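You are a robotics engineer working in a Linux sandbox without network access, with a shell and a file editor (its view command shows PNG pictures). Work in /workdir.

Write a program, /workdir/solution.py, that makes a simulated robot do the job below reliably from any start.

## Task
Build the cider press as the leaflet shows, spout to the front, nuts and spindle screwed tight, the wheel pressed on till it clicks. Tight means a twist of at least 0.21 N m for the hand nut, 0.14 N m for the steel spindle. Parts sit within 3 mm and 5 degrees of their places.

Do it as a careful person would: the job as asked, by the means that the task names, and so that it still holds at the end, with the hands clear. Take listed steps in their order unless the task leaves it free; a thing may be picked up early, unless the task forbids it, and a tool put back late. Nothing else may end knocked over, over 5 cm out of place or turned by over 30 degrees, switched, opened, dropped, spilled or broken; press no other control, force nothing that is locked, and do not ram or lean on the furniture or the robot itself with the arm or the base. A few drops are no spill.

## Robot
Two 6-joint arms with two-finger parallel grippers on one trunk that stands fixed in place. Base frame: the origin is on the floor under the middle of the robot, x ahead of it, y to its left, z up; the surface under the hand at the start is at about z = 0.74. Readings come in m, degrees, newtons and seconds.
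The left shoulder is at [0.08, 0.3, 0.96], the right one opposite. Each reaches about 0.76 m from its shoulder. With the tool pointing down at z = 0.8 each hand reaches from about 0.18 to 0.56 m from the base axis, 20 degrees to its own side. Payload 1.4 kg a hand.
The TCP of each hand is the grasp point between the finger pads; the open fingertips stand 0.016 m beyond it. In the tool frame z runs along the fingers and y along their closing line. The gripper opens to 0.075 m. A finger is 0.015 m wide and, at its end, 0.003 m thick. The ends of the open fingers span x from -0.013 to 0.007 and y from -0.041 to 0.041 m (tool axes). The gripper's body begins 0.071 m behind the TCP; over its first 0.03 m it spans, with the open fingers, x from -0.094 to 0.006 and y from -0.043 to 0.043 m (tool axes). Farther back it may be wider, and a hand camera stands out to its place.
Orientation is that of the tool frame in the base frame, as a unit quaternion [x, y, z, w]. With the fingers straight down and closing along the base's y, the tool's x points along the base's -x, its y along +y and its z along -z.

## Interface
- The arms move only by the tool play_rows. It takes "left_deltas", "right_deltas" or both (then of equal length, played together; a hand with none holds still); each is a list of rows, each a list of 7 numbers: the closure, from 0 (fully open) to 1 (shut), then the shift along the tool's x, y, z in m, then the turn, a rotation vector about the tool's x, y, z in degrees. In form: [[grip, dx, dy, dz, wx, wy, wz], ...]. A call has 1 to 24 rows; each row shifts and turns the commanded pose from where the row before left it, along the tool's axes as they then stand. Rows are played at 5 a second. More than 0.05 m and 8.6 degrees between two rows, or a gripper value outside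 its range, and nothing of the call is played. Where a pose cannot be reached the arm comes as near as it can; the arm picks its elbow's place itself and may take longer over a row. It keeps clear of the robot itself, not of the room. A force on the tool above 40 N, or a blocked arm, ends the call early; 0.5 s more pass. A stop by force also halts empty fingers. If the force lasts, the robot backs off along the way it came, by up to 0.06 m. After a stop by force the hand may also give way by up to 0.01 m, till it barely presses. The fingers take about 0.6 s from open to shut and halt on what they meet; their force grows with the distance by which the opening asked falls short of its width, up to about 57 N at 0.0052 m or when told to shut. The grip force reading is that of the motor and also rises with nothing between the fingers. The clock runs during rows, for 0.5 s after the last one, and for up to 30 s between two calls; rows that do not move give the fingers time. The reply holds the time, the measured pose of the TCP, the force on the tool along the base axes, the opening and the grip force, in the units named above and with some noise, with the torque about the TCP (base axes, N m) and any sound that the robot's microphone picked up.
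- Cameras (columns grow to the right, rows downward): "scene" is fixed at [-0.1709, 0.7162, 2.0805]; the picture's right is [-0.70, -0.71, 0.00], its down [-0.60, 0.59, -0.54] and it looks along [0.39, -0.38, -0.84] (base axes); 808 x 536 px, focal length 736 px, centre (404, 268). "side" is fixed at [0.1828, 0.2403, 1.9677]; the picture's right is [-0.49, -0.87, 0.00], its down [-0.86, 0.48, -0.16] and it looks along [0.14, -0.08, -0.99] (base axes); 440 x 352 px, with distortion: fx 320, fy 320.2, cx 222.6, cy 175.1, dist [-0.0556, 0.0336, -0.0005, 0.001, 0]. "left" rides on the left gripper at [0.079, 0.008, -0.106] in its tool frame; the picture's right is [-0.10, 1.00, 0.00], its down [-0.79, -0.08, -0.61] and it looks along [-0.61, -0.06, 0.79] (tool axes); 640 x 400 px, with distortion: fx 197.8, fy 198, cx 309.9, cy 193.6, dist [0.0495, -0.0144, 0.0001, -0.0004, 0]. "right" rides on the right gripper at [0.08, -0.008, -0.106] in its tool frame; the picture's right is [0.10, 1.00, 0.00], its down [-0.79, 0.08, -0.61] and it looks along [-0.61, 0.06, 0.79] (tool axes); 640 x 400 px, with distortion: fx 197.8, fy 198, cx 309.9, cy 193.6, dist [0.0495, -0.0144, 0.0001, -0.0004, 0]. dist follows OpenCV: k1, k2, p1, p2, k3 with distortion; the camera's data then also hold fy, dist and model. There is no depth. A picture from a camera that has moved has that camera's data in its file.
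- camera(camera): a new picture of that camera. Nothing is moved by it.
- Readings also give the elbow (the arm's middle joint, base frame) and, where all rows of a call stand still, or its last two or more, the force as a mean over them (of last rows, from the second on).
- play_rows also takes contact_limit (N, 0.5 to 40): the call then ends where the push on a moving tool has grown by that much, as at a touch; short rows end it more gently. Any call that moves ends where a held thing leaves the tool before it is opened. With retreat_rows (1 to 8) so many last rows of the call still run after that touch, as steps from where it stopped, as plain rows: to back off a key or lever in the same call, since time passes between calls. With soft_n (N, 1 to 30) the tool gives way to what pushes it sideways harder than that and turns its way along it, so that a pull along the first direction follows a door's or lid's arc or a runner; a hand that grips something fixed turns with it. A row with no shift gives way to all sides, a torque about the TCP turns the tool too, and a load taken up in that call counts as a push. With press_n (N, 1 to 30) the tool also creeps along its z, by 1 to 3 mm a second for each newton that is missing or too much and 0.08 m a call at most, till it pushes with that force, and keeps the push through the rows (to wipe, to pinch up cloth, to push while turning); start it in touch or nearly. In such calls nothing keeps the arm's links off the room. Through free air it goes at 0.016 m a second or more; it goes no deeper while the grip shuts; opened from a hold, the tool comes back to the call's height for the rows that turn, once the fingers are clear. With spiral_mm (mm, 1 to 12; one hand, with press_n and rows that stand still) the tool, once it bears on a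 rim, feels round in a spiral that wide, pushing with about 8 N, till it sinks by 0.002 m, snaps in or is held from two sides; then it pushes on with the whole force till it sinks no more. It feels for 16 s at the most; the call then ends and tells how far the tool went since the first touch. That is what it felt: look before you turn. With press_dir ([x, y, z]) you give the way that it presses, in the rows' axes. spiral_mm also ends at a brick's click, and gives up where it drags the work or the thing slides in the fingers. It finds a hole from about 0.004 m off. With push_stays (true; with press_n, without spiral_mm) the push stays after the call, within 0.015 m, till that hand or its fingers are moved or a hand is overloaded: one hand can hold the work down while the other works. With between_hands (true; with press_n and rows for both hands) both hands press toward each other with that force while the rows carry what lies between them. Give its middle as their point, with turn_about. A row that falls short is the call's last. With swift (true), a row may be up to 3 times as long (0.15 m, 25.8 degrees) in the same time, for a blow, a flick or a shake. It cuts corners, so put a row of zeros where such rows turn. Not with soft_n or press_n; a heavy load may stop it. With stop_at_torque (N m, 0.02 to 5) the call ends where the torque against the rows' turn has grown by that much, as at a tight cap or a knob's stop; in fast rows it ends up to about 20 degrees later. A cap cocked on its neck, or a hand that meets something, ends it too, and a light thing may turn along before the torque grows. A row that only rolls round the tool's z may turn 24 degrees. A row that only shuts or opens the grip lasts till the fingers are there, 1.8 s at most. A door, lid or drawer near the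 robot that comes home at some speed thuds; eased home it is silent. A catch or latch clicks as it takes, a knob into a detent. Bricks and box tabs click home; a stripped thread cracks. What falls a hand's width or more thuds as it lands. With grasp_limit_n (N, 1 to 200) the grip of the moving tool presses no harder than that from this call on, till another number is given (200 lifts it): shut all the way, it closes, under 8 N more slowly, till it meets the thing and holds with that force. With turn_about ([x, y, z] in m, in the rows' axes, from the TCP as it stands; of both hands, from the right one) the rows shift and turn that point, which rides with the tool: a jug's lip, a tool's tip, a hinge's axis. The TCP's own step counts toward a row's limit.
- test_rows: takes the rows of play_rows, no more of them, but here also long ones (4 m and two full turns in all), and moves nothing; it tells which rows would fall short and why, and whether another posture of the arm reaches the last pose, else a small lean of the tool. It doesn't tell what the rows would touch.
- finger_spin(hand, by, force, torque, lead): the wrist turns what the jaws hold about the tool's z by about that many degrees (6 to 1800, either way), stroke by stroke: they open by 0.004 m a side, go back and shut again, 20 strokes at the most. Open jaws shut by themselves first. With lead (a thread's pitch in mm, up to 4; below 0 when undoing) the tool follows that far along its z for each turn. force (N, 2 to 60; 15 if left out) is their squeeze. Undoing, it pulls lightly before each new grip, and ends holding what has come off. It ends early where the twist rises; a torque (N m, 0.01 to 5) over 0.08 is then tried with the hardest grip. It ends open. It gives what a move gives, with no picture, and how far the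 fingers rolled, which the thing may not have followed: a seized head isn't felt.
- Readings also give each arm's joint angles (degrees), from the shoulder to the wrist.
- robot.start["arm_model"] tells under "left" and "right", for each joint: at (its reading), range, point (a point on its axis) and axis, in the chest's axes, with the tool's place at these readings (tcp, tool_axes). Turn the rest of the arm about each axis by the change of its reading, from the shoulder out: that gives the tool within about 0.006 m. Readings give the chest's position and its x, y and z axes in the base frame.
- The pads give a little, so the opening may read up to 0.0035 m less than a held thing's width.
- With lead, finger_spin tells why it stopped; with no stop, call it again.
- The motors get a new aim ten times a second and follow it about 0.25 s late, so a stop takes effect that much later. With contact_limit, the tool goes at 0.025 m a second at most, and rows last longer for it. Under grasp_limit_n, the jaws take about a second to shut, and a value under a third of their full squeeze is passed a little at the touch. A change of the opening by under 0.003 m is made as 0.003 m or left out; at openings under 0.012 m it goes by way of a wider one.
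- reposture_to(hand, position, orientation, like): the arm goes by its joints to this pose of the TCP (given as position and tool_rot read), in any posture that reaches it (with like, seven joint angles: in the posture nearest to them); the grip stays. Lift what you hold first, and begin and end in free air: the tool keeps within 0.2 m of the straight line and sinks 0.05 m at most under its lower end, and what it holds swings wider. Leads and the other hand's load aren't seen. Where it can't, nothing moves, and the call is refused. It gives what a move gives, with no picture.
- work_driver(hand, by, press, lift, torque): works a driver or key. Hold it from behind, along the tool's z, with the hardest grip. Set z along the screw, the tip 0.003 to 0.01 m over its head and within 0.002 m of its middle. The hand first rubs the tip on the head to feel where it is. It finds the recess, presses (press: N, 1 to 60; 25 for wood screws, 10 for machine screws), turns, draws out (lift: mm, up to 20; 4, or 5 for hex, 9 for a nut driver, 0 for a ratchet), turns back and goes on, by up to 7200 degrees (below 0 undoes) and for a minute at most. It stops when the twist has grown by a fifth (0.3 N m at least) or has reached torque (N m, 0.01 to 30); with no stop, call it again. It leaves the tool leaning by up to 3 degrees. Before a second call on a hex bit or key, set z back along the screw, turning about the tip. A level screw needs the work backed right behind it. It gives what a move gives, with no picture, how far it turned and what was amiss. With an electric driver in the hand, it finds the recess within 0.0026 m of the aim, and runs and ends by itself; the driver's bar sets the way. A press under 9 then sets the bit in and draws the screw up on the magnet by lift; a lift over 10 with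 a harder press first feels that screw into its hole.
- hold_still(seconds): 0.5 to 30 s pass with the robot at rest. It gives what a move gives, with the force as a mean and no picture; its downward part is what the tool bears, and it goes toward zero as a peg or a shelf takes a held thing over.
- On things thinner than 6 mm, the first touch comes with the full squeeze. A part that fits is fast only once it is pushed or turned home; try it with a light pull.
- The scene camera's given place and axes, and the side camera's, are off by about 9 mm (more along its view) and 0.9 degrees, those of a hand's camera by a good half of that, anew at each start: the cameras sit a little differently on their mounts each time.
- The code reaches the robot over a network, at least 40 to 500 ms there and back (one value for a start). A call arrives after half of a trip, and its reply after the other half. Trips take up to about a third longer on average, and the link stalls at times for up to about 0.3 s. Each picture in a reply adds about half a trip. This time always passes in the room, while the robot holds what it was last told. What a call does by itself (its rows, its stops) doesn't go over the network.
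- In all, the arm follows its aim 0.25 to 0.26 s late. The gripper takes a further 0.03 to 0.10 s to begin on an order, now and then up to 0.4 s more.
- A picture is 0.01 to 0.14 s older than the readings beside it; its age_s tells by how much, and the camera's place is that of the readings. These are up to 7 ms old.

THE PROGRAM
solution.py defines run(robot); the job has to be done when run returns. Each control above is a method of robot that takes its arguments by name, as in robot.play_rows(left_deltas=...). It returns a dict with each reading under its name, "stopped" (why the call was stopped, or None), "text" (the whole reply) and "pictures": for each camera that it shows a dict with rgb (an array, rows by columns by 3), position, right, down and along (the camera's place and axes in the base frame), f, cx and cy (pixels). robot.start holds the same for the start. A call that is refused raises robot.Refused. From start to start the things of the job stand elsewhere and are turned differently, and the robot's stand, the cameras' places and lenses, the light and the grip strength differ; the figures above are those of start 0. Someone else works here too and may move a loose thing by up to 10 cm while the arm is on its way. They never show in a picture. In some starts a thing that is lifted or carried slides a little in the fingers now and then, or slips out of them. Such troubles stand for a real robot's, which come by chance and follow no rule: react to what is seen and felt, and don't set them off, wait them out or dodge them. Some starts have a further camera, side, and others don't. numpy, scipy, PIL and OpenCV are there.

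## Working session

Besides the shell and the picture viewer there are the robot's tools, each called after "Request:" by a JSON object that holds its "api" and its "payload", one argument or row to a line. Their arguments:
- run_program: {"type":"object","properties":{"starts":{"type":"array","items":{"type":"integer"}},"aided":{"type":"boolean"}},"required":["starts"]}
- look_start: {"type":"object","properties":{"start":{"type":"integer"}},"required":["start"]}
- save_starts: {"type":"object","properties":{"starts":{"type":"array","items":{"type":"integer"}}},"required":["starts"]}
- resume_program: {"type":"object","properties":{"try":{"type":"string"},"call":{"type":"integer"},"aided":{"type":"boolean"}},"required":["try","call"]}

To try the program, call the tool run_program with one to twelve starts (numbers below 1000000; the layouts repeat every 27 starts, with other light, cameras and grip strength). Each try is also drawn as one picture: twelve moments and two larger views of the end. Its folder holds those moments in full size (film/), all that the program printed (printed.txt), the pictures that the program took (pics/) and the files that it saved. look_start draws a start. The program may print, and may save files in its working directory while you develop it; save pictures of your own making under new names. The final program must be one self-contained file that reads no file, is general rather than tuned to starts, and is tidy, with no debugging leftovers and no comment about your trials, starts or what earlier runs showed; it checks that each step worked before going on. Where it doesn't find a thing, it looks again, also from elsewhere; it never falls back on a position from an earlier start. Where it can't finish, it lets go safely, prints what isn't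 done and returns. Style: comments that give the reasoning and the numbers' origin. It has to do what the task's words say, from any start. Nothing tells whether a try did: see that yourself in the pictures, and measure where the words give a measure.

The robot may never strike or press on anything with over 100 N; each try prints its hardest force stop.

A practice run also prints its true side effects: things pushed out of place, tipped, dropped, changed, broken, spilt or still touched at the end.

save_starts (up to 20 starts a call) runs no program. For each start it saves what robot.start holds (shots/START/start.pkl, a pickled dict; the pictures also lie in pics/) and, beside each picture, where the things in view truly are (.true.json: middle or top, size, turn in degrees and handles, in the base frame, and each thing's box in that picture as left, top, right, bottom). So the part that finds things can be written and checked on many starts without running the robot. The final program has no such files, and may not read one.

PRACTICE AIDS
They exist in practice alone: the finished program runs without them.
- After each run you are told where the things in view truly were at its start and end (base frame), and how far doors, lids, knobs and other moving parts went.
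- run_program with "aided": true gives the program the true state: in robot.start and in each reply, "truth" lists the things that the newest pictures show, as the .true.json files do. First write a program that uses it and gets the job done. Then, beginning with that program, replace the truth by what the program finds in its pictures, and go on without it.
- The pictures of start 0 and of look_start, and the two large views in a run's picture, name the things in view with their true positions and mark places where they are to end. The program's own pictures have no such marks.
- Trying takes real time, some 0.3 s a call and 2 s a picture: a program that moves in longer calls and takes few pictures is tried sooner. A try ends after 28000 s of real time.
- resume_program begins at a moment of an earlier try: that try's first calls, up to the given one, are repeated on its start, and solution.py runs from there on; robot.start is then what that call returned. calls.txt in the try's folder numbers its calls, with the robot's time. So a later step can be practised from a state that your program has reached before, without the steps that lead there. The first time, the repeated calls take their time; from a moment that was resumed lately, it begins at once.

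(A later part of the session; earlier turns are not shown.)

```bash
cd /workdir/dev; cat src/10_geometry.py src/20_robot.py src/30_parts.py
```

```text
import contextlib
import functools
import heapq
import itertools

import cv2
import numpy as np
from scipy.optimize import linear_sum_assignment
from scipy.spatial import ConvexHull
from scipy.spatial.transform import Rotation

# --------------------------------------------------------------------------------------
# Poses.  Lengths are in m, angles in degrees, a pose is a 4 x 4 matrix or a stack of them.
# A step is a small change of pose: three shifts, then a rotation vector.
# --------------------------------------------------------------------------------------

MM = 0.001
TABLE_Z = 0.74
UP = np.array([0.0, 0.0, 1.0])


def shift(x=0.0, y=0.0, z=0.0):
    x, y, z = np.broadcast_arrays(x, y, z)
    pose = np.zeros(x.shape + (4, 4)) + np.eye(4)
    pose[..., 0, 3], pose[..., 1, 3], pose[..., 2, 3] = x, y, z
    return pose


def _turn(angle, i, j):
    angle = np.radians(angle)
    pose = np.zeros(np.shape(angle) + (4, 4)) + np.eye(4)
    pose[..., i, i] = pose[..., j, j] = np.cos(angle)
    pose[..., j, i] = np.sin(angle)
    pose[..., i, j] = -np.sin(angle)
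    return pose


def turn_x(angle):
    return _turn(angle, 1, 2)


def turn_y(angle):
    return _turn(angle, 2, 0)


def turn_z(angle):
    return _turn(angle, 0, 1)


def pose_of(rotation, place):
    pose = shift(*np.moveaxis(np.asarray(place, float), -1, 0))
    pose[..., :3, :3] = rotation.as_matrix()
    return pose


def moved(pose, by):
    """The pose shifted along the axes of the frame that it is given in."""
    return shift(*np.moveaxis(np.asarray(by, float), -1, 0)) @ pose


def scaled(pose, factor):
    """The pose with its place in another unit."""
    return moved(pose, pose[..., :3, 3] * (factor - 1))


def inverse(pose):
    back = np.zeros_like(pose) + np.eye(4)
    back[..., :3, :3] = np.swapaxes(pose[..., :3, :3], -1, -2)
    back[..., :3, 3] = -(back[..., :3, :3] @ pose[..., :3, 3:])[..., 0]
    return back


def apply(pose, points):
    points = np.asarray(points, float)
    if pose.ndim == 2:
        return points @ pose[:3, :3].T + pose[:3, 3]
    return points @ np.swapaxes(pose[..., :3, :3], -1, -2) + pose[..., None, :3, 3]


def from_step(step):
    step = np.asarray(step, float)
    return pose_of(Rotation.from_rotvec(np.radians(step[..., 3:])), step[..., :3])


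def to_step(pose):
    turn = np.degrees(Rotation.from_matrix(pose[..., :3, :3]).as_rotvec())
    return np.concatenate([pose[..., :3, 3], turn], -1)


def carry_step(pose):
    """Matrix that takes a small step in a pose's own axes to the frame that the pose is given in."""
    axes = pose[:3, :3]
    return np.block([[axes, np.radians(np.cross(pose[:3, 3], axes.T).T)], [np.zeros((3, 3)), axes]])


def yaw_of(pose):
    return np.degrees(np.arctan2(pose[..., 1, 0] - pose[..., 0, 1], pose[..., 0, 0] + pose[..., 1, 1]))


def lean_of(pose):
    """Angle between a pose's z and the z of the frame that it is given in."""
    return np.degrees(np.arccos(np.clip(pose[..., 2, 2], -1, 1)))


def wrap(angle, period=360.0):
    return (angle + period / 2) % period - period / 2


def unit(vector):
    return vector / np.maximum(np.linalg.norm(vector, axis=-1, keepdims=True), 1e-12)


def size(vector):
    return np.linalg.norm(vector, axis=-1)


# --------------------------------------------------------------------------------------
# Shapes: unions of convex solids, each spanned through a stack of like polygons, given in mm.
# --------------------------------------------------------------------------------------

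GREY, WOOD, RED, BLACK, STEEL, HIDDEN = range(6)


def polygon(sides, apothem):
    """Regular polygon with a flat facing +x."""
    angle = np.radians((np.arange(sides) + 0.5) * 360 / sides)
    return apothem / np.cos(np.pi / sides) * np.c_[np.cos(angle), np.sin(angle)]


def circle(radius, sides=20):
    return polygon(sides, radius * (1 + 2 * np.cos(np.pi / sides)) / 3)


def oblong(x0, x1, y0, y1):
    return np.array([[x1, y0], [x1, y1], [x0, y1], [x0, y0]])


def stack(levels, stuff, at=np.eye(4), smooth=False):
    """A solid through (polygon, height) pairs.  A smooth one has no creases between its sides."""
    return [(np.array([apply(at, np.c_[ring, np.full(len(ring), z)]) for ring, z in levels]) * MM, stuff, smooth)]


def solid(outline, z0, z1, stuff, at=np.eye(4), smooth=False):
    return stack([(outline, z0), (outline, z1)], stuff, at, smooth)


def turned(profile, stuff, at=np.eye(4), sides=20):
    return stack([(circle(radius, sides), z) for radius, z in profile], stuff, at, True)


def rod(radius, z0, z1, stuff, at=np.eye(4), sides=20):
    return turned([(radius, z0), (radius, z1)], stuff, at, sides)


def board(x, y, z, bevel):
    """A piece of wood, twice x by twice y, with all its edges broken."""
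    def outline(inward):
        quarter = np.array([[x - inward, y - bevel - 0.4 * inward], [x - bevel - 0.4 * inward, y - inward]])
        half = np.vstack([quarter, quarter[::-1] * [-1, 1]])
        return np.vstack([half, -half])

    return stack([(outline(bevel), 0), (outline(0), bevel), (outline(0), z - bevel), (outline(bevel), z)], WOOD, smooth=True)


def wall(profile, stuff, outline=functools.partial(polygon, 8), smooth=False):
    """A ring with this (inner radius, outer radius, height) profile, one solid for each side."""
    rings = [(outline(inner), outline(outer), z) for inner, outer, z in profile]
    return [stack([(np.array([outer[k - 1], outer[k], inner[k], inner[k - 1]]), z) for inner, outer, z in rings],
                  stuff, smooth=smooth)[0] for k in range(len(rings[0][0]))]


def hoop(inner, outer, height, stuff, sides):
    return wall([(inner, outer, 0), (inner, outer, height)], stuff, functools.partial(circle, sides=sides), True)


class Shape:
    """Solids with their planes (to cast rays at and to keep clear of) and their edges (to find in pictures)."""

    def __init__(self, solids):
        self.solids = solids
        most = max(rings[1:, :, 0].size for rings, _, _ in solids) + 2
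        self.normals = np.zeros((len(solids), most, 3))
        self.offsets = np.ones((len(solids), most))
        self.stuff = np.array([stuff for _, stuff, _ in solids])
        self.lumps = [rings.reshape(-1, 3) for rings, _, _ in solids]
        self.corners = np.vstack(self.lumps)
        self.middles = np.array([corners.mean(0) for corners in self.lumps])
        self.radii = np.array([size(corners - corners.mean(0)).max() for corners in self.lumps])
        self.middle = (self.corners.min(0) + self.corners.max(0)) / 2
        self.half = self.corners.max(0) - self.middle
        self.radius = size(self.corners - self.middle).max()
        edges, first = [], 0
        for index, (rings, _, smooth) in enumerate(solids):
            after = np.roll(rings, -1, 1)
            caps = np.cross(rings - rings[:, :1], after - rings[:, :1]).sum(1)[[0, -1]]
            normals = unit(np.vstack([caps, *np.cross(after[1:] - rings[:-1], rings[1:] - after[:-1])]))
            centres = np.vstack([rings.mean(1)[[0, -1]], *(rings[:-1] + rings[1:] + after[:-1] + after[1:]) / 4])
            normals *= np.sign(((centres - self.middles[index]) * normals).sum(1))[:, None]
            self.normals[index, :len(normals)] = normals
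            self.offsets[index, :len(normals)] = (normals * centres).sum(1)
            count = rings.shape[1]
            corner = first + np.arange(len(rings) * count).reshape(-1, count)
            side = corner[:-1] - first + 2
            below, above = np.vstack([np.zeros(count, int), side]), np.vstack([side, np.ones(count, int)])
            # Columns: two corners, the solid, two faces, and whether it shows only in outline.
            for columns in ((corner, np.roll(corner, -1, 1), index, below, above,
                             (normals[below] * normals[above]).sum(-1) > 0.5),
                            (corner[:-1], corner[1:], index, side, np.roll(side, 1, 1), smooth and count > 4)):
                edges.append(np.stack(np.broadcast_arrays(*columns), -1).reshape(-1, 6))
            first += corner.size
        self.edges = np.vstack(edges).astype(int)

    def cast(self, origin, rays):
        """For unit rays from one origin: those that hit, with distance, stuff and normal, nearest last."""

        def passes(middles, radii, chosen):
            along = chosen @ (middles - origin).T
            return (((middles - origin) ** 2).sum(-1) - along ** 2 < radii ** 2) & (along > -radii)

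        near = np.flatnonzero(passes(self.middle, self.radius, rays))
        ray, index = np.nonzero(passes(self.middles, self.radii, rays[near]))
        ray = near[ray]
        slope = np.einsum("nfi,ni->nf", self.normals[index], rays[ray])
        slope[np.abs(slope) < 1e-9] = 1e-9
        reach = (self.offsets - self.normals @ origin)[index] / slope
        enter = np.where(slope < 0, reach, -np.inf)
        face, enter = enter.argmax(1), enter.max(1)
        hits = np.flatnonzero((enter > 0) & (enter < np.where(slope > 0, reach, np.inf).min(1)))
        hits = hits[np.argsort(-enter[hits])]
        return ray[hits], enter[hits], self.stuff[index[hits]], self.normals[index[hits], face[hits]]

    def distances(self, points, within):
        """Distance of each point from the shape; infinite where it is surely over `within`."""
        found = np.full(len(points), np.inf)
        near = np.flatnonzero((np.abs(points - self.middle) - self.half).max(1) < within)
        apart = (points[near] ** 2).sum(1)[:, None] - 2 * points[near] @ self.middles.T + (self.middles ** 2).sum(1)
        point, index = np.nonzero(apart < (self.radii + within[near, None]) ** 2)
        beyond = np.einsum("nfi,ni->nf", self.normals[index], points[near[point]]) - self.offsets[index]
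        caps, sides = beyond[:, :2].max(1), beyond[:, 2:].max(1)
        np.minimum.at(found, near[point], np.where(np.minimum(caps, sides) > 0, np.hypot(caps, sides),
                                                   np.maximum(caps, sides)))
        return found

    def edges_from(self, origin):
        """Corner pairs of the edges that may show from this point."""
        facing = self.normals @ origin > self.offsets
        one, other = (facing[self.edges[:, 2], self.edges[:, k]] for k in (3, 4))
        return self.edges[np.where(self.edges[:, 5] > 0, one != other, one | other), :2]

    def cloud(self):
        """Evenly spread points of the shape, which stand for it while it is carried."""
        rng = np.random.default_rng(0)
        points = np.vstack([self.corners] + [rng.dirichlet(np.full(len(corners), 0.08), 30 + int(1e5 * r * r)) @ corners
                                             for corners, r in zip(self.lumps, self.radii)])
        apart, chosen = size(points - self.middle) + 1, []
        while len(chosen) < 130 and apart.max() > 8 * MM:
            chosen.append(apart.argmax())
            apart = np.minimum(apart, size(points - points[chosen[-1]]))
        return points[chosen]


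def gaps_to(points, scene, within):
    """Distance of each point from the nearest shape of a scene, which is a list of (shape, pose)."""
    return np.min([shape.distances(apply(inverse(pose), points), np.full(len(points), within)) for shape, pose in scene], 0)
# --------------------------------------------------------------------------------------
# The robot's build.  Link lengths and joint ranges are those of robot.start["arm_model"],
# with the joints' signs chosen alike for both arms.
# --------------------------------------------------------------------------------------

SIDE = {"left": 1, "right": -1}
LOW = np.array([-148.0, -88, 2, -88, -88, -118])
HIGH = np.array([148.0, 118, 175, 88, 88, 118])
UPPER_ARM, FOREARM = 0.264, np.hypot(0.06, 0.245)
STRAIGHT = np.degrees(np.arctan2(0.06, 0.245))
WRIST_TO_TOOL = shift(0.044, 0, 0.1663)
LINKS = ((np.eye(4), turn_z, 2), (shift(0.02), turn_y, 1), (shift(z=UPPER_ARM), turn_y, 1),
         (shift(-0.06, 0, 0.245), turn_y, 1), (shift(z=0.074), turn_x, 0), (np.eye(4), turn_z, 2))
# The widest opening, and how far the middle of the pads lies beyond the TCP.
WIDEST, PAD = 0.075, 0.008


def shoulder(hand):
    return shift(0.06, 0.3 * SIDE[hand], 0.96)


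def frames(hand, joints):
    """Poses of the six links and, last, of the tool."""
    found = [shoulder(hand)]
    for k, (link, turn, _) in enumerate(LINKS):
        found.append(found[-1] @ link @ turn(joints[..., k]))
    return found[1:] + [found[-1] @ WRIST_TO_TOOL]


def joints_for(hand, tool):
    """Joint angles with the elbow up; a pose out of reach gives an elbow beyond straight."""
    wrist = (inverse(shoulder(hand)) @ tool @ inverse(WRIST_TO_TOOL))[..., :3, 3]
    swing = np.degrees(np.arctan2(wrist[..., 1], wrist[..., 0]))
    axes = turn_z(-swing) @ tool
    pitch = np.arctan2(axes[..., 0, 2], axes[..., 2, 2]) % (2 * np.pi)
    out = np.hypot(wrist[..., 0], wrist[..., 1]) - 0.02 - 0.074 * np.sin(pitch)
    up = wrist[..., 2] - 0.074 * np.cos(pitch)
    bend = np.arccos(np.clip((out ** 2 + up ** 2 - UPPER_ARM ** 2 - FOREARM ** 2) / (2 * UPPER_ARM * FOREARM), -1, 1))
    lift = np.degrees(np.arctan2(out, up) - np.arctan2(FOREARM * np.sin(bend), UPPER_ARM + FOREARM * np.cos(bend)))
    elbow = np.degrees(bend) + STRAIGHT
    return np.stack([swing, lift, elbow, np.degrees(pitch) - lift - elbow,
                     np.degrees(np.arcsin(np.clip(-axes[..., 1, 2], -1, 1))),
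                     np.degrees(np.arctan2(axes[..., 1, 0], axes[..., 1, 1]))], -1)


def joint_axes(links):
    return (np.stack([pose[..., :3, axis] for pose, (_, _, axis) in zip(links, LINKS)], -2),
            np.stack([pose[..., :3, 3] for pose in links[:6]], -2))


def joint_torques(links, point, force, torque=(0, 0, 0)):
    """What a force at a point of the hand, and a torque on the hand, come to at each joint."""
    axes, places = joint_axes(links)
    return (axes * (np.cross(point[..., None, :] - places, force) + torque)).sum(-1)


def own_weight(links):
    """Rough torques of the arm's own weight; they only scale the bending that is calibrated."""
    total = 0
    for k, mass, middle in ((1, 1.24, (0, 0, 0.132)), (2, 0.85, (-0.054, 0, 0.12)), (3, 0.46, (-0.05, 0, 0.058)),
                            (4, 0.35, (0, 0, 0.004)), (5, 0.7, (0.005, 0, 0.08))):
        total = total + joint_torques(links, (links[k] @ (*middle, 1))[..., :3], -9.81 * mass * UP) * (np.arange(6) <= k)
    return total


def strain(joints):
    """Cost of a posture: small in the middle of the joints' ranges, infinite where there is no room to correct."""
    room = np.minimum(joints - LOW, HIGH - joints)
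    bend = joints[..., 2] - STRAIGHT
    cost = ((7 / np.maximum(room, 1)) ** 2).sum(-1) + (30 / np.maximum(bend, 1)) ** 3
    return np.where((room.min(-1) > 4) & (bend > 13), cost, np.inf)


# Sections of a finger in mm, from its outline in the hand cameras' pictures: z, the two ends in x, thickness.
FINGER = np.array([(15.5, -1.4, 2.9, 1.6), (12, -4.4, 7, 2.7), (-5.3, -17.8, 5, 7.1), (-33, -37.8, 5.4, 16.7),
                   (-47, -58, 6, 23), (-57, -92, 6, 26), (-70, -92, 6, 26)])

# Balls round the rest of the arm in mm: link (6 is the tool), middle, radius.
BALLS = np.array([(6, x, y, -84, 20) for x in (-10, -44, -78) for y in (-32, 0, 32)]
                 + [(6, -44, 0, z, 34) for z in (-115, -145, -175)]
                 + [(6, x, 0, -118, 9) for x in (0, 16, 32, 48, 64)] + [(6, 88, 0, -116, 21)]
                 + [(3, x, 0, z, 33) for x, z in ((-45, 74), (-50, 37), (0, 0))]
                 + [(2, -58, 0, z, 35) for z in (45, 85, 125, 165, 205)] + [(2, -15, 0, 0, 52)]
                 + [(1, 0, 0, z, 42) for z in (80, 130, 180, 220)])


def balls_at(links):
    poses = np.stack(np.broadcast_arrays(*links), -3)[..., BALLS[:, 0], :3, :]
    return (poses[..., :3] @ (BALLS[:, 1:4, None] * MM))[..., 0] + poses[..., 3]


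@functools.cache
def finger_points(width_mm):
    """Points on both fingers, each with the radius that covers the gaps between them."""
    points = []
    for z in (15.5, 12, 7, 1, -6, -14, -23, -33, -44, -56, -68):
        far, near, thick = (np.interp(-z, -FINGER[:, 0], FINGER[:, k]) for k in (1, 2, 3))
        for x in np.linspace(far, near, 2 + int((near - far) / (10 - 0.15 * z))):
            points += [(x, side * (width_mm / 2 + y), z, 0.05 * (16 - z)) for side in (1, -1) for y in (0, thick)]
    return np.array(points) * MM


@functools.cache
def hand_shape(width_mm):
    """The hand as its camera sees it.  The open fingers' ends have true edges; the rest only hides things."""
    solids = solid(oblong(-95, 8, -62, 62), -101, -52, HIDDEN)
    for side in (1, -1):
        at = shift(0, side * (width_mm / 2 - 0.6)) @ np.diag([1, side, 1, 1])
        for k, pair in enumerate(zip(FINGER[1:], FINGER)):
            plain = k < 3 and width_mm > 73
            grow = 0 if plain else 1.2
            low, high = (oblong(far - grow, near + grow, -grow / 2, thick + grow) for _, far, near, thick in pair)
            solids += stack([(low, pair[0][0]), (high, pair[1][0] + grow * (k == 0))], BLACK if plain else HIDDEN, at)
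    return Shape(solids)
# --------------------------------------------------------------------------------------
# The parts.  Sizes are in mm, fitted to the parts' edges in close pictures.  A part's frame
# lies in the middle of its underside, with z up as it sits in the press.
# --------------------------------------------------------------------------------------


class Grip:
    """Two opposite faces to hold a part by: their middle, the closing line (its y), width and free gap.

    The fingertips reach `past` that middle.  A grip `in_passing` only serves to hand the part on.
    """

    def __init__(self, middle, axes, width, gap=7, cost=0.0, past=7.5, in_passing=False):
        self.pose, self.depth = shift(*np.array(middle) * MM) @ axes, (FINGER[0, 0] - past) * MM
        self.width, self.opening, self.cost, self.in_passing = width * MM, (width + 2 * gap) * MM, cost, in_passing


class Kind:
    """What is known of a kind of part.

    `turns` is how many times in a full turn it looks alike.  `rests` are the poses in which it lies on
    the table at first, the usual one foremost, and `falls` those in which it may land.  `mass` is in kg.
    """

    def __init__(self, name, solids, turns, grips=(), rests=(np.eye(4),), falls=(), mass=0.0, rise=25):
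        self.name, self.shape, self.turns, self.grips, self.mass = name, Shape(solids), turns, grips, mass
        self.rise = rise * MM
        self.alike = turn_z(np.arange(turns) * 360 / turns)
        self.rests, self.falls = ([moved(pose, -UP * apply(pose, self.shape.corners)[:, 2].min()) for pose in poses]
                                  for poses in (rests, falls))


ROUND = 24
PLATE, PLATE_TOP, ROD_Y, SHOULDER_Z, ROD_TOP = (112, 148), 22, 122, 165.5, 204.8
PAN_FLOOR, BOSS_TOP, SLOT_FLOOR, RING_TOP, STAVE_TOP, RAM_TOP, BEAM_TOP = 3.6, 12, 4, 20, 100, 115.6, 22
ACROSS_X, ACROSS_Y, ACROSS_Z = turn_z(90), np.eye(4), turn_x(90)


def base_solids():
    solids = board(*PLATE, PLATE_TOP, 2)
    for side in (1, -1):
        solids += rod(8, PLATE_TOP, SHOULDER_Z, STEEL, shift(0, side * ROD_Y))
        solids += turned([(3.6, SHOULDER_Z), (3.6, ROD_TOP - 1.4), (2.4, ROD_TOP)], STEEL, shift(0, side * ROD_Y), 12)
        solids += turned([(5, PLATE_TOP), (5, 34.7), (2.9, 38.1)], BLACK, shift(-104.5, side * 19.5), 12)
        for x in (73, -73):
            solids += turned([(7, PLATE_TOP), (7, 25.7), (4.2, 31)], BLACK, shift(x, side * 73), 12)
    return solids


def ring_solids():
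    inner, slot_in, slot_out, outer = 50.5, 54.8, 66, 70.4
    solids = []
    for low, high, top in ((inner, slot_in, RING_TOP), (slot_in, slot_out, SLOT_FLOOR), (slot_out, outer, RING_TOP)):
        solids += wall([(low, high, 0), (low, high, top)], BLACK)
    end = np.array([[slot_in, 20.3], [slot_out, 20.3], polygon(8, slot_out)[0]])
    between = np.vstack([end, (end[1::-1] * [1, -1]) @ turn_z(45)[:2, :2].T])
    return solids + [solid(between, SLOT_FLOOR, RING_TOP, BLACK, turn_z(45 * k))[0] for k in range(8)]


def stave_solids(at=np.eye(4)):
    levels = ((17.5, 2.5, 0), (20, 5, 2.5), (20, 5, 93.5), (20, 3.5, STAVE_TOP))
    return stack([(oblong(-x, x, -y, y), z) for x, y, z in levels], WOOD, at)


def rack_with(slots, turns):
    return Kind("rack of staves", RACK.shape.solids + [stave_solids(slot)[0] for slot in slots], turns)


def beam_solids():
    solids = solid(oblong(-138, 138, -16, 16), 0, BEAM_TOP, RED)
    for x, radius in ((-ROD_Y, 4), (0, 5.9), (ROD_Y, 4)):
        solids += rod(radius, -0.05, BEAM_TOP + 0.05, BLACK, shift(x), 12)
    return solids


def wheel_solids():
    solids = hoop(35, 44, 9, RED, 24) + turned([(13, 0), (13, 22.6), (12.3, 23.3)], RED)
    return solids + [solid(oblong(10, 36, -3.8, 3.8), 1, 7.2, RED, turn_z(60 * k))[0] for k in range(6)]


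BASE = Kind("base", base_solids(), 1)
RACK = Kind("rack", solid(oblong(-112, 112, -46, 46), 0, 29.5, WOOD), 2)
CUP = Kind("cup", rod(28.2, 0, 7, WOOD) + rod(14, 7, 49, WOOD) + rod(8, 48.5, 49.1, HIDDEN), ROUND)
BOWL = Kind("bowl", hoop(92.3, 94.8, 23, STEEL, 48) + rod(92.7, 0, PAN_FLOOR, STEEL, sides=24)
            + stack([(polygon(8, r), z) for r, z in ((49.6, PAN_FLOOR), (49.6, 8), (47.3, BOSS_TOP))], STEEL), 8)
SPOUT = Shape([solid(oblong(-127.7, -94, *across), *upward, STEEL)[0] for across, upward in
               (((-12.8, 12.8), (0, 3)), ((-12.8, -10.3), (3, 13)), ((10.3, 12.8), (3, 13)))])
PAN = Kind("pan", BOWL.shape.solids + SPOUT.solids, 1, mass=0.2,
           grips=[Grip(apply(turn_z(a), (93.6, 0, 16)), turn_z(a + 90), 2.2, 8) for a in range(-150, 151, 15)])
RING = Kind("ring", ring_solids(), 8, [Grip((60.4, 0, 16), ACROSS_X, 20, 5)], falls=[turn_x(180)], mass=0.1)
# A stave that goes in beside others is held so high up that the fingers pass over them.
STAVE = Kind("stave", stave_solids(), 2, rests=[turn_x(90)], mass=0.03, rise=32,
             grips=[Grip((0, 0, z), ACROSS_Y, 10, cost=cost) for z, cost in ((86, 0), (93, 0.8), (55, 1))]
             + [Grip((0, 0, 88), ACROSS_X, 40, 3.5, cost=1), Grip((0, 0, 55), ACROSS_X, 40, 3.5, cost=2),
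                Grip((0, 0, 99), ACROSS_X, 40, 3, cost=2.5, past=3.5)])
RACK_SLOTS = [shift(x, y, 8) for x in (-81, -27, 27, 81) for y in (-25, 25)]
FULL_RACK = rack_with(RACK_SLOTS, 2)
HOOP = Kind("hoop", wall([(50.4, 71.6, 0), (50.4, 71.6, 15.8), (52.1, 69.9, 17.5)], RED), 8,
            [Grip((61, 0, 12), ACROSS_X, 21.2)], mass=0.08)
RAM = Kind("ram", rod(48.5, 0, 14.8, WOOD, sides=32) + rod(14, 14.8, 107.5, WOOD) + rod(14.2, 107.5, RAM_TOP, STEEL), ROUND,
           [Grip((0, 0, 102), ACROSS_Y, 28, 8)], falls=[turn_y(108.8)], mass=0.1)
BEAM = Kind("beam", beam_solids(), 2, falls=[turn_x(90)], mass=0.2,
            grips=[Grip((x, 0, 12.5), ACROSS_Y, 32, cost=abs(x) / 50) for x in (0, -30, 30, -60, 60)]
            + [Grip((x, 0, 11), ACROSS_Z, 22, 5, cost=abs(x) / 50) for x in (-18, 18, -45, 45)])
NUT = Kind("nut", rod(9.3, 0, 5.8, BLACK) + solid(polygon(8, 14.8), 5.8, 18.4, BLACK), 8,
           [Grip((0, 0, 13.5), ACROSS_X, 29.6, 8)], falls=[turn_y(90), turn_y(180)], mass=0.02)
SPINDLE = Kind("spindle", turned([(4.3, 0), (5.7, 1.5), (5.7, 50)], STEEL, sides=12) + solid(polygon(6, 13), 50, 64.5, STEEL)
               + rod(4.2, 64.5, 78.3, STEEL, sides=12), 6,
               [Grip((0, 0, 57), ACROSS_X, 26, 9), Grip((0, 0, 57), ACROSS_Y, 30, 6, cost=0.5)]
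               + [Grip((0, 0, 40), turn_z(a), 11.4, 5, cost=1.0, past=4.5) for a in (0, 15, 30, 45)],
               turn_y(np.array([-81, -56])), mass=0.06)
WHEEL = Kind("wheel", wheel_solids(), 6, falls=[turn_y(156), turn_y(180)], mass=0.04,
             grips=[Grip((0, 0, 19), turn_z(a), 26) for a in (0, 15, 30, 45)]
             + [Grip(apply(turn_z(30), (39.5, 0, 7)), turn_z(120), 9, 4, cost=1, past=4, in_passing=True)])
```

```bash
cd /workdir/dev; cat src/50_arm.py src/60_world.py
```

```text
# --------------------------------------------------------------------------------------
# An arm: where it truly is, and how to get it somewhere in spite of its soft, sticky joints.
# --------------------------------------------------------------------------------------

# Each joint pulls like a spring toward its command, in N m a degree (measured against a fixed rod).
STIFFNESS = np.radians([80.0, 80, 80, 10, 10, 10])
# A reading leads its link by up to so many degrees, on the side of the motor's torque (readings against the
# motion seen in pictures).  It shows only in the first joint, which bears no weight.
PLAY = np.array([0.14, 0, 0, 0, 0, 0])
# By how many degrees a command has to lead each joint (measured in free moves), and how much that may differ:
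# a sag, its growth for each N m of weight, the friction against the way of the move, and its growth.  The
# last two are a further sag and friction that hold only near the present posture.
USUAL_DRAG = np.pad([(0, 0, 0.6, 0), (0, -0.02, 0.35, 0.12), (0.1, -0.02, 0.38, 0.11),
                     (0, -0.08, 0.62, 0.35), (0, 0, 0.9, 0.4), (0, 0, 0.94, 0.4)], ((0, 0), (0, 2)))
DRAG_SPREAD = np.array([(0.08, 0, 0.15, 0, 0.08, 0.07), (0.2, 0.03, 0.15, 0.025, 0.17, 0.12), (0.2, 0.04, 0.15, 0.03, 0.17, 0.1)]
                       + [(0.15, 0.15, 0.2, 0.15, 0.17, 0.1)] * 3)

# What the readings do not know, each with six numbers, and how large it is to be expected: the joints'
# zeros, their bending in degrees a N m, the place of the shoulder, the camera's seat on the hand, a small
# rest that wanders with the posture, and what each joint's last move has left of its play.
ZEROS, BENDING, STAND, MOUNT, WANDER, LOOSE = (slice(k, k + 6) for k in range(0, 36, 6))
USUAL_ERRORS = np.r_[np.zeros(6), 0.06, 0.03, 0.03, 0.15, 0.15, 0.1, np.zeros(24)]
ERROR_SPREAD = np.r_[np.full(6, 2.0), 0.001, 0.05, 0.05, 0.2, 0.2, 0.15, 0.009, 0.009, 0.009, 0.7, 0.7, 0.01,
                     0.0032, 0.0032, 0.0065, 0.6, 0.6, 0.6, 0.0006, 0.0006, 0.0006, 0.14, 0.14, 0.14,
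                     0.07, 0.03, 0.03, 0.08, 0.1, 0.08]


class Trouble(Exception):
    """A step did not go as planned; the text says what was seen."""


class NoWay(Trouble):
    """No move was found that does a step, which trying again will hardly change."""


class Arm:
    def __init__(self, robot, hand):
        self.robot, self.hand = robot, hand
        self.errors = USUAL_ERRORS.copy()
        self.drag, self.drag_cov = USUAL_DRAG.copy(), DRAG_SPREAD[:, :, None] ** 2 * np.eye(6)
        self.held, self.grip, self.opening, self.sounds = None, None, WIDEST, ""
        self.command = np.zeros(6)
        # Till the table has been looked over, the hand stays above the rods, the tallest things on it.
        self.floor = TABLE_Z + ROD_TOP * MM
        self.note(robot.start)
        self.mount = inverse(self.read) @ Picture(robot.start["pictures"][hand]).pose
        self.command = self.joints = joints_for(hand, self.read)

    # ---- Where the arm is.

    def note(self, reply):
        self.read = pose_of(Rotation.from_quat(reply[self.hand + "_tool_rot"]), reply[self.hand + "_position"])
        motors = joints_for(self.hand, self.read)
        self.joints = motors - PLAY * np.tanh((self.command - motors) / 0.12)
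        self.width, self.reply = reply[self.hand + "_width"], reply
        self.sounds += str(reply.get("heard", ""))

    def is_empty(self):
        """Whether the fingers have shut on nothing.  The pan's rim, the thinnest thing, still reads over a millimetre."""
        return self.width < 0.0005

    def cargo(self):
        """The held part's shape with its pose in the tool's axes, or None."""
        return self.held and (self.held.kind.shape, self.held.pose)

    def load(self, links):
        """Joint torques that carry the held part."""
        if self.held is None:
            return 0.0
        middle = (links[-1] @ self.held.pose @ (*self.held.kind.shape.middle, 1))[..., :3]
        return joint_torques(links, middle, 9.81 * self.held.kind.mass * UP)

    def _bent(self, joints, errors):
        links = frames(self.hand, joints)
        return errors[..., ZEROS] + errors[..., LOOSE] + errors[..., BENDING] * (own_weight(links) - self.load(links))

    def _stand(self, errors):
        return shoulder(self.hand) @ from_step(errors[..., STAND]) @ inverse(shoulder(self.hand))

    def links(self, joints=None, errors=None):
        """True poses of the links and, last, of the tool."""
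        joints, errors = self.joints if joints is None else joints, self.errors if errors is None else errors
        stand = self._stand(errors)
        links = [stand @ link for link in frames(self.hand, joints + self._bent(joints, errors))]
        return links[:-1] + [links[-1] @ from_step(errors[..., WANDER])]

    def tool(self, joints=None, errors=None):
        return self.links(joints, errors)[-1]

    def camera(self, joints=None, errors=None):
        errors = self.errors if errors is None else errors
        return self.tool(joints, errors) @ self.mount @ from_step(errors[..., MOUNT])

    def joints_to(self, tool):
        """Readings at which the tool truly has this pose."""
        true = joints_for(self.hand, inverse(self._stand(self.errors)) @ tool @ inverse(from_step(self.errors[WANDER])))
        return true - self._bent(true - self.errors[ZEROS], self.errors)

    def outline(self, joints=None, width=None):
        """The arm as a scene, to keep clear of and to hide what lies behind it."""
        links = self.links(joints)
        blobs = [part for middle, radius in zip(balls_at(links) / MM, BALLS[:, 4])
                 for part in rod(radius, -radius, radius, HIDDEN, shift(*middle), sides=6)]
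        return [(hand_shape(round((width or self.width) / MM)), links[-1]), (Shape(blobs), np.eye(4))]

    # ---- Moving.

    def pin(self, pose=None):
        """Make the command known.  Rows only add to it, and it is changed unreported where they fall short."""
        pose = frames(self.hand, self.command)[-1] if pose is None else pose
        try:
            reply = self.robot.reposture_to(hand=self.hand, position=pose[:3, 3].tolist(),
                                            orientation=Rotation.from_matrix(pose[:3, :3]).as_quat().tolist(),
                                            like=list(self.reply[self.hand + "_joint angles"]))
        except self.robot.Refused:
            return
        self.command = joints_for(self.hand, pose)
        self.note(reply)

    def play(self, commands, openings=None, **options):
        """Send joint commands as rows, split where they would pass the limits of a row."""
        rows = []
        for command, opening in zip(commands, openings or itertools.repeat(self.opening)):
            command = np.clip(command, np.maximum(LOW, [-180, -180, STRAIGHT + 3, -180, -180, -180]), HIGH)
            for count in itertools.count(1):
                poses = frames(self.hand, np.linspace(self.command, command, count + 1))[-1]
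                steps = to_step(inverse(poses[:-1]) @ poses[1:])
                if size(steps[:, :3]).max() < 0.049 and size(steps[:, 3:]).max() < 8.5:
                    break
            rows += [[1 - opening / WIDEST, *step] for step in steps.tolist()]
            self.command, self.opening = command, opening
        for chunk in np.array_split(rows, -(-len(rows) // 24)):
            reply = self.robot.play_rows(**{self.hand + "_deltas": chunk.tolist()}, **options)
            self.note(reply)
            if reply["stopped"]:
                self.pin(self.read)
                raise Trouble(f"the {self.hand} arm was stopped: {reply['stopped']}")

    def _drag_terms(self, joints, way):
        links = frames(self.hand, joints)
        weight = own_weight(links) - self.load(links)
        return np.stack(np.broadcast_arrays(1.0, weight, way, way * np.abs(weight), 1.0, way), -1)

    def aim(self, joints, way=0, press=0.0):
        """Command that moves each joint the given way to these angles, or with way 0 holds it there.

        To press down with some newtons each joint is wound up by its own share; else the wrist would just give way.
        """
        links = frames(self.hand, joints)
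        pad = (links[-1] @ (0, 0, PAD, 1))[..., :3]
        wound = self.load(links) + joint_torques(links, pad, -np.asarray(press)[..., None, None] * UP)
        return joints + (self._drag_terms(joints, way) * self.drag).sum(-1) + wound / STIFFNESS

    def _leave_posture(self, degrees):
        kept = np.r_[np.ones(4), np.full(2, np.exp(-degrees / 40 - 0.03))]
        self.drag = self.drag * kept
        self.drag_cov = self.drag_cov * np.outer(kept, kept) + DRAG_SPREAD[:, :, None] ** 2 * np.diag(1 - kept ** 2)

    def _learn(self, way, short):
        """Correct the drag of the joints that went some way and fell short by this much; a Kalman step for each."""
        terms = self._drag_terms(self.joints, way) * np.abs(way)[:, None]
        tie = np.einsum("jab,jb->ja", self.drag_cov, terms)
        # With the elbow nearly straight the robot does not follow its rows joint by joint.
        scatter = 0.22 * (1 + (24 / (self.joints[2] - STRAIGHT)) ** 4)
        gain = tie / ((tie * terms).sum(1, keepdims=True) + scatter ** 2)
        self.drag = self.drag + gain * np.clip(short, -0.6, 0.6)[:, None]
        self.drag_cov = self.drag_cov - gain[:, :, None] * tie[:, None]

    def _rows_through(self, stops, pace):
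        """Joint angles for each row on the way through these postures, easing in and out."""
        stops = np.vstack([self.joints, stops])
        tools = frames(self.hand, stops)[-1]
        turns = np.abs(np.diff(stops, axis=0))
        length = np.maximum.reduce([size(np.diff(tools[:, :3, 3], axis=0)) / 0.04, turns[:, :3].max(1) / 5.5,
                                    size(to_step(inverse(tools[:-1]) @ tools[1:])[:, 3:]) / 7, turns.max(1) / 8])
        reached = np.r_[0, np.cumsum(length / pace + 1e-6)]
        count = int(reached[-1] + 1 + min(reached[-1], 1.5))
        speed = np.minimum(np.minimum(np.arange(count) + 1.5, count - np.arange(count)), 2.5)
        return np.stack([np.interp(np.cumsum(speed) / speed.sum() * reached[-1], reached, joint) for joint in stops.T], 1)

    def follow(self, stops, pace=1.0, free=True, opening=None, urge=0.0, press=0.0):
        """Go through these postures and rest at the last.  In free air, learn from what is missing there."""
        path, start = self._rows_through(stops, pace), self.joints
        change = np.diff(np.vstack([start, path]), axis=0)
        ways = np.sign(change) * (np.abs(change) > 0.004)
        self._leave_posture(np.abs(change).sum())
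        commands = self.aim(path, ways, press) + urge * ways
        self.opening = self.opening if opening is None else opening
        self.play([*commands, commands[-1], commands[-1], self.aim(path[-1], 0, press)])
        if free:
            # How far each joint went since it last turned round.
            run = np.abs(change * np.cumprod(ways[::-1] == ways[-1], 0)[::-1]).sum(0)
            went = (run > 1) | ((self.joints - start) * ways[-1] > 0.12) & (len(stops) == 1)
            self._learn(ways[-1] * went, path[-1] + urge * ways[-1] - self.joints)

    def line(self, tool, start=None):
        """Postures on a straight way of the tool to this pose."""
        start = self.tool() if start is None else start
        step = to_step(inverse(start) @ tool)
        count = 1 + int(size(step[:3]) / 0.012 + size(step[3:]) / 6)
        return self.joints_to(start @ from_step(step * np.linspace(0, 1, count + 1)[1:, None]))

    def slopes(self, point, joints=None):
        """How a degree of each joint shifts a point of the tool."""
        links = self.links(joints)
        axes, places = joint_axes(links)
        return np.radians(np.cross(axes, apply(links[-1], point) - places)).T

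    def raised(self, tool, point, height):
        """The tool's pose once the shoulder alone has lifted a point of it by this height."""
        joints = self.joints_to(tool)
        return self.tool(joints + height / self.slopes(point, joints)[2, 1] * (np.arange(6) == 1))

    def toward(self, tool, point, within, slack, lenience):
        """The posture that brings a point of the tool near enough to where this pose has it.

        Any joint that moves stops up to a quarter of a degree off, so as few as can be are moved.  The
        wrist stays where it is when it is near, and the large joints make up for it.  The shoulder stays
        if it would change the height by less than `slack`.  All these limits grow with `lenience`.
        """
        within, slack, near = within * lenience, slack * lenience, np.array([0, 0, 0, 0.7, 0.6, 0.5]) * min(lenience ** 3, 3)
        goal = self.joints_to(tool)
        slopes = self.slopes(point, goal)
        change = np.where(np.abs(goal - self.joints) < near, self.joints - goal, 0)
        change[:3] = -np.linalg.solve(slopes[:, :3], slopes @ change)
        wanted = goal + change - self.joints
        # What a turn of the elbow does across the shoulder's arc; along it the shoulder makes up for it.
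        along = slopes[:, 1] @ slopes[:, 2] / size(slopes[:, 1]) ** 2
        if abs(wanted[2]) * size(slopes[:, 2] - along * slopes[:, 1]) < within:
            wanted[1:3] = wanted[1] + along * wanted[2], 0
        wanted[:2] *= np.abs(wanted[:2]) * size(slopes.T[:2]) > (within, slack)
        return self.joints + wanted

    def settle(self, tool, within, point=(0, 0, 0), slack=None, tries=6, free=True, lenience=1.0):
        """Correct till a point of the tool is near enough.  Returns whether the arm had to move."""
        urge = np.zeros(6)
        for done in range(tries):
            start = self.joints
            goal = self.toward(tool, point, within, slack or within, lenience + 0.1 * done)
            if (goal == start).all():
                return done > 0
            self.follow([goal], free=free, urge=urge)
            # It takes more to break a joint loose than to keep it going.
            urge = (urge + 0.15) * (np.abs(self.joints - start) < np.minimum(0.4 * np.abs(goal - start), 0.12))
        return True

    def push(self, forces, shake=0.0, joints=None):
        """Press down by these forces, one for each row, and come to rest at the last.

        `shake` is the share of their friction by which the joints are rocked, so that they yield to what guides the part.
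        """
        joints = self.joints if joints is None else joints
        ways = shake * (-1.0) ** np.arange(len(forces))[:, None]
        ways[-1] = 0
        self.play(self.aim(np.tile(joints, (len(forces), 1)), ways, forces))

    def set_fingers(self, opening, **options):
        """Open or shut at rest.  The last row gives the fingers time to arrive."""
        self.play([self.aim(self.joints)] * 3, [self.opening, opening, opening], **options)
# --------------------------------------------------------------------------------------
# What is believed about arms and things: one Kalman filter, fed with the edges in pictures.
# --------------------------------------------------------------------------------------

# How far a thing's pose may be off, as a step along and about upright axes through its middle.
SEEN_FROM_AFAR = (0.005, 0.005, 0.0001, 0.05, 0.05, 5)
ROLLING = (0.005, 0.005, 0.003, 8, 8, 8)
NUDGED = (0.002, 0.002, 0, 0, 0, 1.5)
SET_DOWN = (0.002, 0.002, 0.0001, 0.05, 0.05, 3)
CREEP = (0.0004, 0.0004, 0, 0, 0, 0.2)
ASKEW = (0.002, 0.002, 0.003, 2, 2, 2)
SEATED = (0.0006, 0.0006, 0.0004, 0.5, 0.5, 0.8)
# The same in the tool's axes: the pads set the closing line, the rest can slide and swing.
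GRIPPED = np.array([0.001, 0.0003, 0.001, 0.6, 2.5, 0.6])
# What a single picture gets wrong about any shape, however many edge points it has.
FIT_ERROR = np.diag(np.array([0.00015, 0.00015, 0.00015, 0.08, 0.08, 0.08]) ** 2)


def spread_of(pose):
    """How far off a thing may be that was found at this pose.  One that does not stand upright may lean in any way."""
    return SEEN_FROM_AFAR if pose[2, 2] > 0.99 else ROLLING


class Thing:
    """A thing with its pose, which is given in the tool's axes while an arm holds it."""

    def __init__(self, kind, slot):
        self.kind, self.slot, self.pose, self.holder, self.on = kind, slot, None, None, None
        self.seated, self.lost = False, False
        # How many points of its outline the last picture should show, and the share that it did show.
        self.points, self.match = 0, 0.0
        # In how many pictures running it should have been plain to see, and was not.
        self.misses = 0
        # The share that bears its pose out.  Steel on the grey table shows the fewest edges.
        self.least = 0.35 if kind.shape.stuff[0] == STEEL else 0.45

    def place(self):
        return self.pose if self.holder is None else self.holder.tool() @ self.pose

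    def middle(self):
        return apply(self.place(), self.kind.shape.middle)

    def confirmed(self):
        return self.points > 0 and self.match > self.least

    def carrier(self):
        """What is moved when this thing is: a stave in the rack goes with the rack."""
        return self.on if self.on is not None and self.on.kind is RACK else self


class Shot:
    """A hand camera's picture with the robot as it stood."""

    def __init__(self, arm, other):
        self.arm, self.joints, self.width = arm, arm.joints, round(arm.width / MM)
        self.picture = Picture(arm.robot.camera(camera=arm.hand)["pictures"][arm.hand])
        self.other = other.outline()

    def aim(self):
        """Bring the picture's pose up to date with the calibration.  Returns the robot as a scene."""
        self.picture.pose = self.arm.camera(self.joints)
        return [(hand_shape(self.width), self.arm.tool(self.joints))] + self.other


class World:
    def __init__(self, arms):
        self.arms, self.things, self.rng = arms, [], np.random.default_rng(0)
        self.slots = dict(zip(arms, np.arange(2 * len(ERROR_SPREAD)).reshape(2, -1)))
        self.cov = np.diag(np.tile(ERROR_SPREAD, 2) ** 2)
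        self.last_joints = {arm: arm.joints for arm in arms}

    def other(self, arm):
        return self.arms[1 - self.arms.index(arm)]

    def all_of(self, kind):
        return [thing for thing in self.things if thing.kind is kind]

    def scene(self, without=()):
        return [(thing.kind.shape, thing.place()) for thing in self.things if thing not in without]

    def add(self, kind, pose, spread, on=None):
        self.things.append(Thing(kind, np.arange(6) + len(self.cov)))
        self.cov = np.pad(self.cov, (0, 6))
        self.put(self.things[-1], pose, spread, on=on)
        return self.things[-1]

    def riders(self, thing):
        """All that sits on a thing, and what sits on that."""
        return [rider for each in self.things if each.on is thing for rider in (each, *self.riders(each))]

    def put(self, thing, pose, spread, holder=None, on=None):
        """Start afresh with a thing's pose: lying, held by an arm, or sitting on another thing."""
        carried = {each: inverse(thing.pose) @ each.pose for each in self.things if each.on is thing}
        if thing.holder is not None:
            thing.holder.held = None
        if holder is not None:
            holder.held = thing
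        thing.pose, thing.holder, thing.on = pose, holder, on
        carry, source = (np.zeros((6, 6)), thing) if on is None else (carry_step(inverse(pose) @ on.pose), on)
        self.cov[thing.slot] = carry @ self.cov[source.slot]
        self.cov[:, thing.slot] = self.cov[:, source.slot] @ carry.T
        for each in carried:
            each.on = None
        self.loosen(thing, spread)
        for each, relative in carried.items() if thing.kind is RACK else ():
            self.put(each, pose @ relative, SEATED, on=thing)

    def loosen(self, thing, spread):
        """Allow for a thing having moved: a held one about the TCP, a lying one about its middle, with its riders."""
        about, all_moved = np.eye(4) if thing.holder is not None else shift(*thing.middle()), [thing, *self.riders(thing)]
        carry = np.vstack([carry_step(inverse(each.pose) @ about) * spread for each in all_moved])
        slots = np.concatenate([each.slot for each in all_moved])
        self.cov[np.ix_(slots, slots)] += carry @ carry.T

    def tie(self, thing, on, off, spread):
        """Take in that a thing sits on another, within `spread` of a place from which it seems to be `off`."""
        tie = np.zeros((6, len(self.cov)))
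        tie[:, thing.slot], tie[:, on.slot] = np.eye(6), -carry_step(inverse(thing.pose) @ on.pose)
        gain = self.cov @ tie.T @ np.linalg.inv(tie @ self.cov @ tie.T + np.diag(spread) ** 2)
        self._change(-gain @ off)
        self.cov -= gain @ tie @ self.cov

    def anchor(self, thing):
        """From now on measure all places from this fixed thing, since a common error of all does no harm."""
        tie = self.cov[:, thing.slot]
        self.cov -= tie @ np.linalg.solve(tie[thing.slot] + np.diag(np.repeat([1e-9, 1e-4], 3)), tie.T)

    def _forget(self, arm, errors, kept):
        slot = self.slots[arm][errors]
        arm.errors[errors] *= kept
        self.cov[slot] *= np.reshape(kept, (-1, 1))
        self.cov[:, slot] *= kept
        self.cov[slot, slot] += (1 - kept ** 2) * ERROR_SPREAD[errors] ** 2

    def _wander(self, arm, joints):
        """The unexplained rest of an arm's error is forgotten over about 15 degrees of travel, its play sooner."""
        turns = np.abs(joints - self.last_joints[arm])
        kept = np.exp(-(size(turns) + 0.3) / 15)
        self._forget(arm, WANDER, kept)
        self._forget(arm, LOOSE, 0.9 * kept * np.exp(-turns / 1.5))
        self.last_joints[arm] = joints

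    def _drift(self, arm, place, joints):
        """How each error of an arm moves its tool or camera, as steps in the base frame."""
        nudges = np.vstack([0 * ERROR_SPREAD, np.diag(ERROR_SPREAD * 0.01)])
        poses = place(np.tile(joints, (len(nudges), 1)), arm.errors + nudges)
        drift = np.zeros((6, len(self.cov)))
        drift[:, self.slots[arm]] = to_step(poses[1:] @ inverse(poses[0])).T / (ERROR_SPREAD * 0.01)
        return drift

    def _ties(self, shot):
        """For each thing, and last for the fingers: how the filter's numbers move it against the camera."""
        camera = self._drift(shot.arm, shot.arm.camera, shot.joints)
        tools = {arm: self._drift(arm, arm.tool, shot.joints if arm is shot.arm else arm.joints) for arm in self.arms}
        ties = []
        for thing in self.things:
            ties.append(carry_step(inverse(thing.place())) @ (tools.get(thing.holder, 0) - camera))
            ties[-1][:, thing.slot] += np.eye(6)
        return ties + [carry_step(inverse(shot.arm.tool(shot.joints))) @ (tools[shot.arm] - camera)]

    def _change(self, change):
        for arm in self.arms:
            arm.errors = arm.errors + change[self.slots[arm]]
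        for thing in self.things:
            thing.pose = thing.pose @ from_step(change[thing.slot])

    def steer(self, shot, base):
        """Match the base's plate by its colour while an arm is still too far off for edges.

        Poses are drawn from what the filter allows, then again and again from round the best of them.
        Returns whether wood was found within the plate's outline and none beside it.
        """
        picture, robot = shot.picture, shot.aim()
        picture.balance(robot)
        wood = (2 * picture.likeness(WOOD) - 1) * picture.uncovered(robot)
        view, points, signs = inverse(picture.pose) @ base.pose, [], []
        for inward in (-25, -12, -4, 4, 12, 40):
            corners = oblong(inward - PLATE[0], PLATE[0] - inward, inward - PLATE[1], PLATE[1] - inward) * MM
            for one, other in zip(corners, np.roll(corners, 1, 0)):
                # A side that faces the camera ends at the table, the others at the plate's top.
                height = PLATE_TOP * MM * ((inverse(view)[:2, 3] - one) @ (one + other) < 0)
                points += [(*point, height) for point in np.linspace(one, other, 8, endpoint=False)]
                signs += [np.sign(inward)] * 8
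        tie = self._ties(shot)[self.things.index(base)]
        allowed = tie @ self.cov @ tie.T
        best = self.rng.multivariate_normal(np.zeros(6), allowed, 100)
        for _ in range(12):
            steps = self.rng.multivariate_normal(best.mean(0), 1.7 * np.cov(best.T), 1000)
            pixels = picture.pixels(apply(view @ from_step(steps), points))
            shown = picture.sample(pixels, wood) * picture.inside(pixels) * signs
            score = shown.mean(1) - 0.004 * (steps @ np.linalg.inv(allowed) * steps).sum(1)
            best = steps[np.argsort(-score)[:80]]
        if score.max() < 0.55:
            return False
        rough = 2 * np.cov(best.T) + np.diag(np.array([0.001, 0.001, 0.001, 0.3, 0.3, 0.3]) ** 2)
        self._change(self.cov @ tie.T @ np.linalg.solve(allowed + rough, best.mean(0)))
        return True

    def _match(self, shot, index, tie, wider=1):
        allowed = wider ** 2 * (1.5 * tie @ self.cov @ tie.T + 4 * FIT_ERROR)
        return Match(shot.picture, self.scene() + shot.aim(), index, allowed, self.rng)

    def _correct(self, tie, match, error):
        gain = match.gain(self.cov, tie, error)
        self._change(gain @ match.pull)
        self.cov -= gain @ match.firm @ tie @ self.cov
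        self.cov = (self.cov + self.cov.T) / 2

    def absorb(self, shot, only=None):
        """Correct arms and things by a picture, the plainest first.  What it does not bear out is left as it is."""
        arm, other = shot.arm, self.other(shot.arm)
        self._wander(arm, shot.joints)
        self._wander(other, other.joints)
        shot.picture.balance(self.scene() + shot.aim())
        ties = self._ties(shot)
        fingers = self._match(shot, len(self.things), ties[-1])
        if fingers.share > 0.6 and only is None:
            self._correct(ties[-1], fingers, 9 * FIT_ERROR)
        sizes = [thing.kind.shape.radius / size(thing.middle() - shot.picture.pose[:3, 3]) for thing in self.things]
        for index in sorted(range(len(sizes)), key=lambda k: -sizes[k] * self.things[k].least ** 6):
            thing = self.things[index]
            if only not in (None, thing):
                continue
            if sizes[index] < 0.05:
                thing.points = 0
                continue
            match = self._match(shot, index, ties[index])
            if match.points > 30 and match.share < 0.8 and (thing.kind is BASE or thing.holder is arm):
                # The base cannot move, so the arm has; a held part may have slid in the fingers.
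                again = self._match(shot, index, ties[index], 3)
                if again.share > max(match.share + 0.15, 0.7):
                    match = again
                    if thing.kind is BASE:
                        self.cov[self.slots[arm][-12:], self.slots[arm][-12:]] += 4 * ERROR_SPREAD[-12:] ** 2
                    else:
                        self.loosen(thing, 2 * GRIPPED)
            thing.points, thing.match = match.points, match.share
            if thing.confirmed():
                self._correct(ties[index], match, FIT_ERROR)
                thing.misses = 0
            elif match.points > 50 and match.share < 0.3:
                thing.misses += 1
        shot.aim()

    def look(self, arm):
        shot = Shot(arm, self.other(arm))
        self.absorb(shot)
        return shot
```

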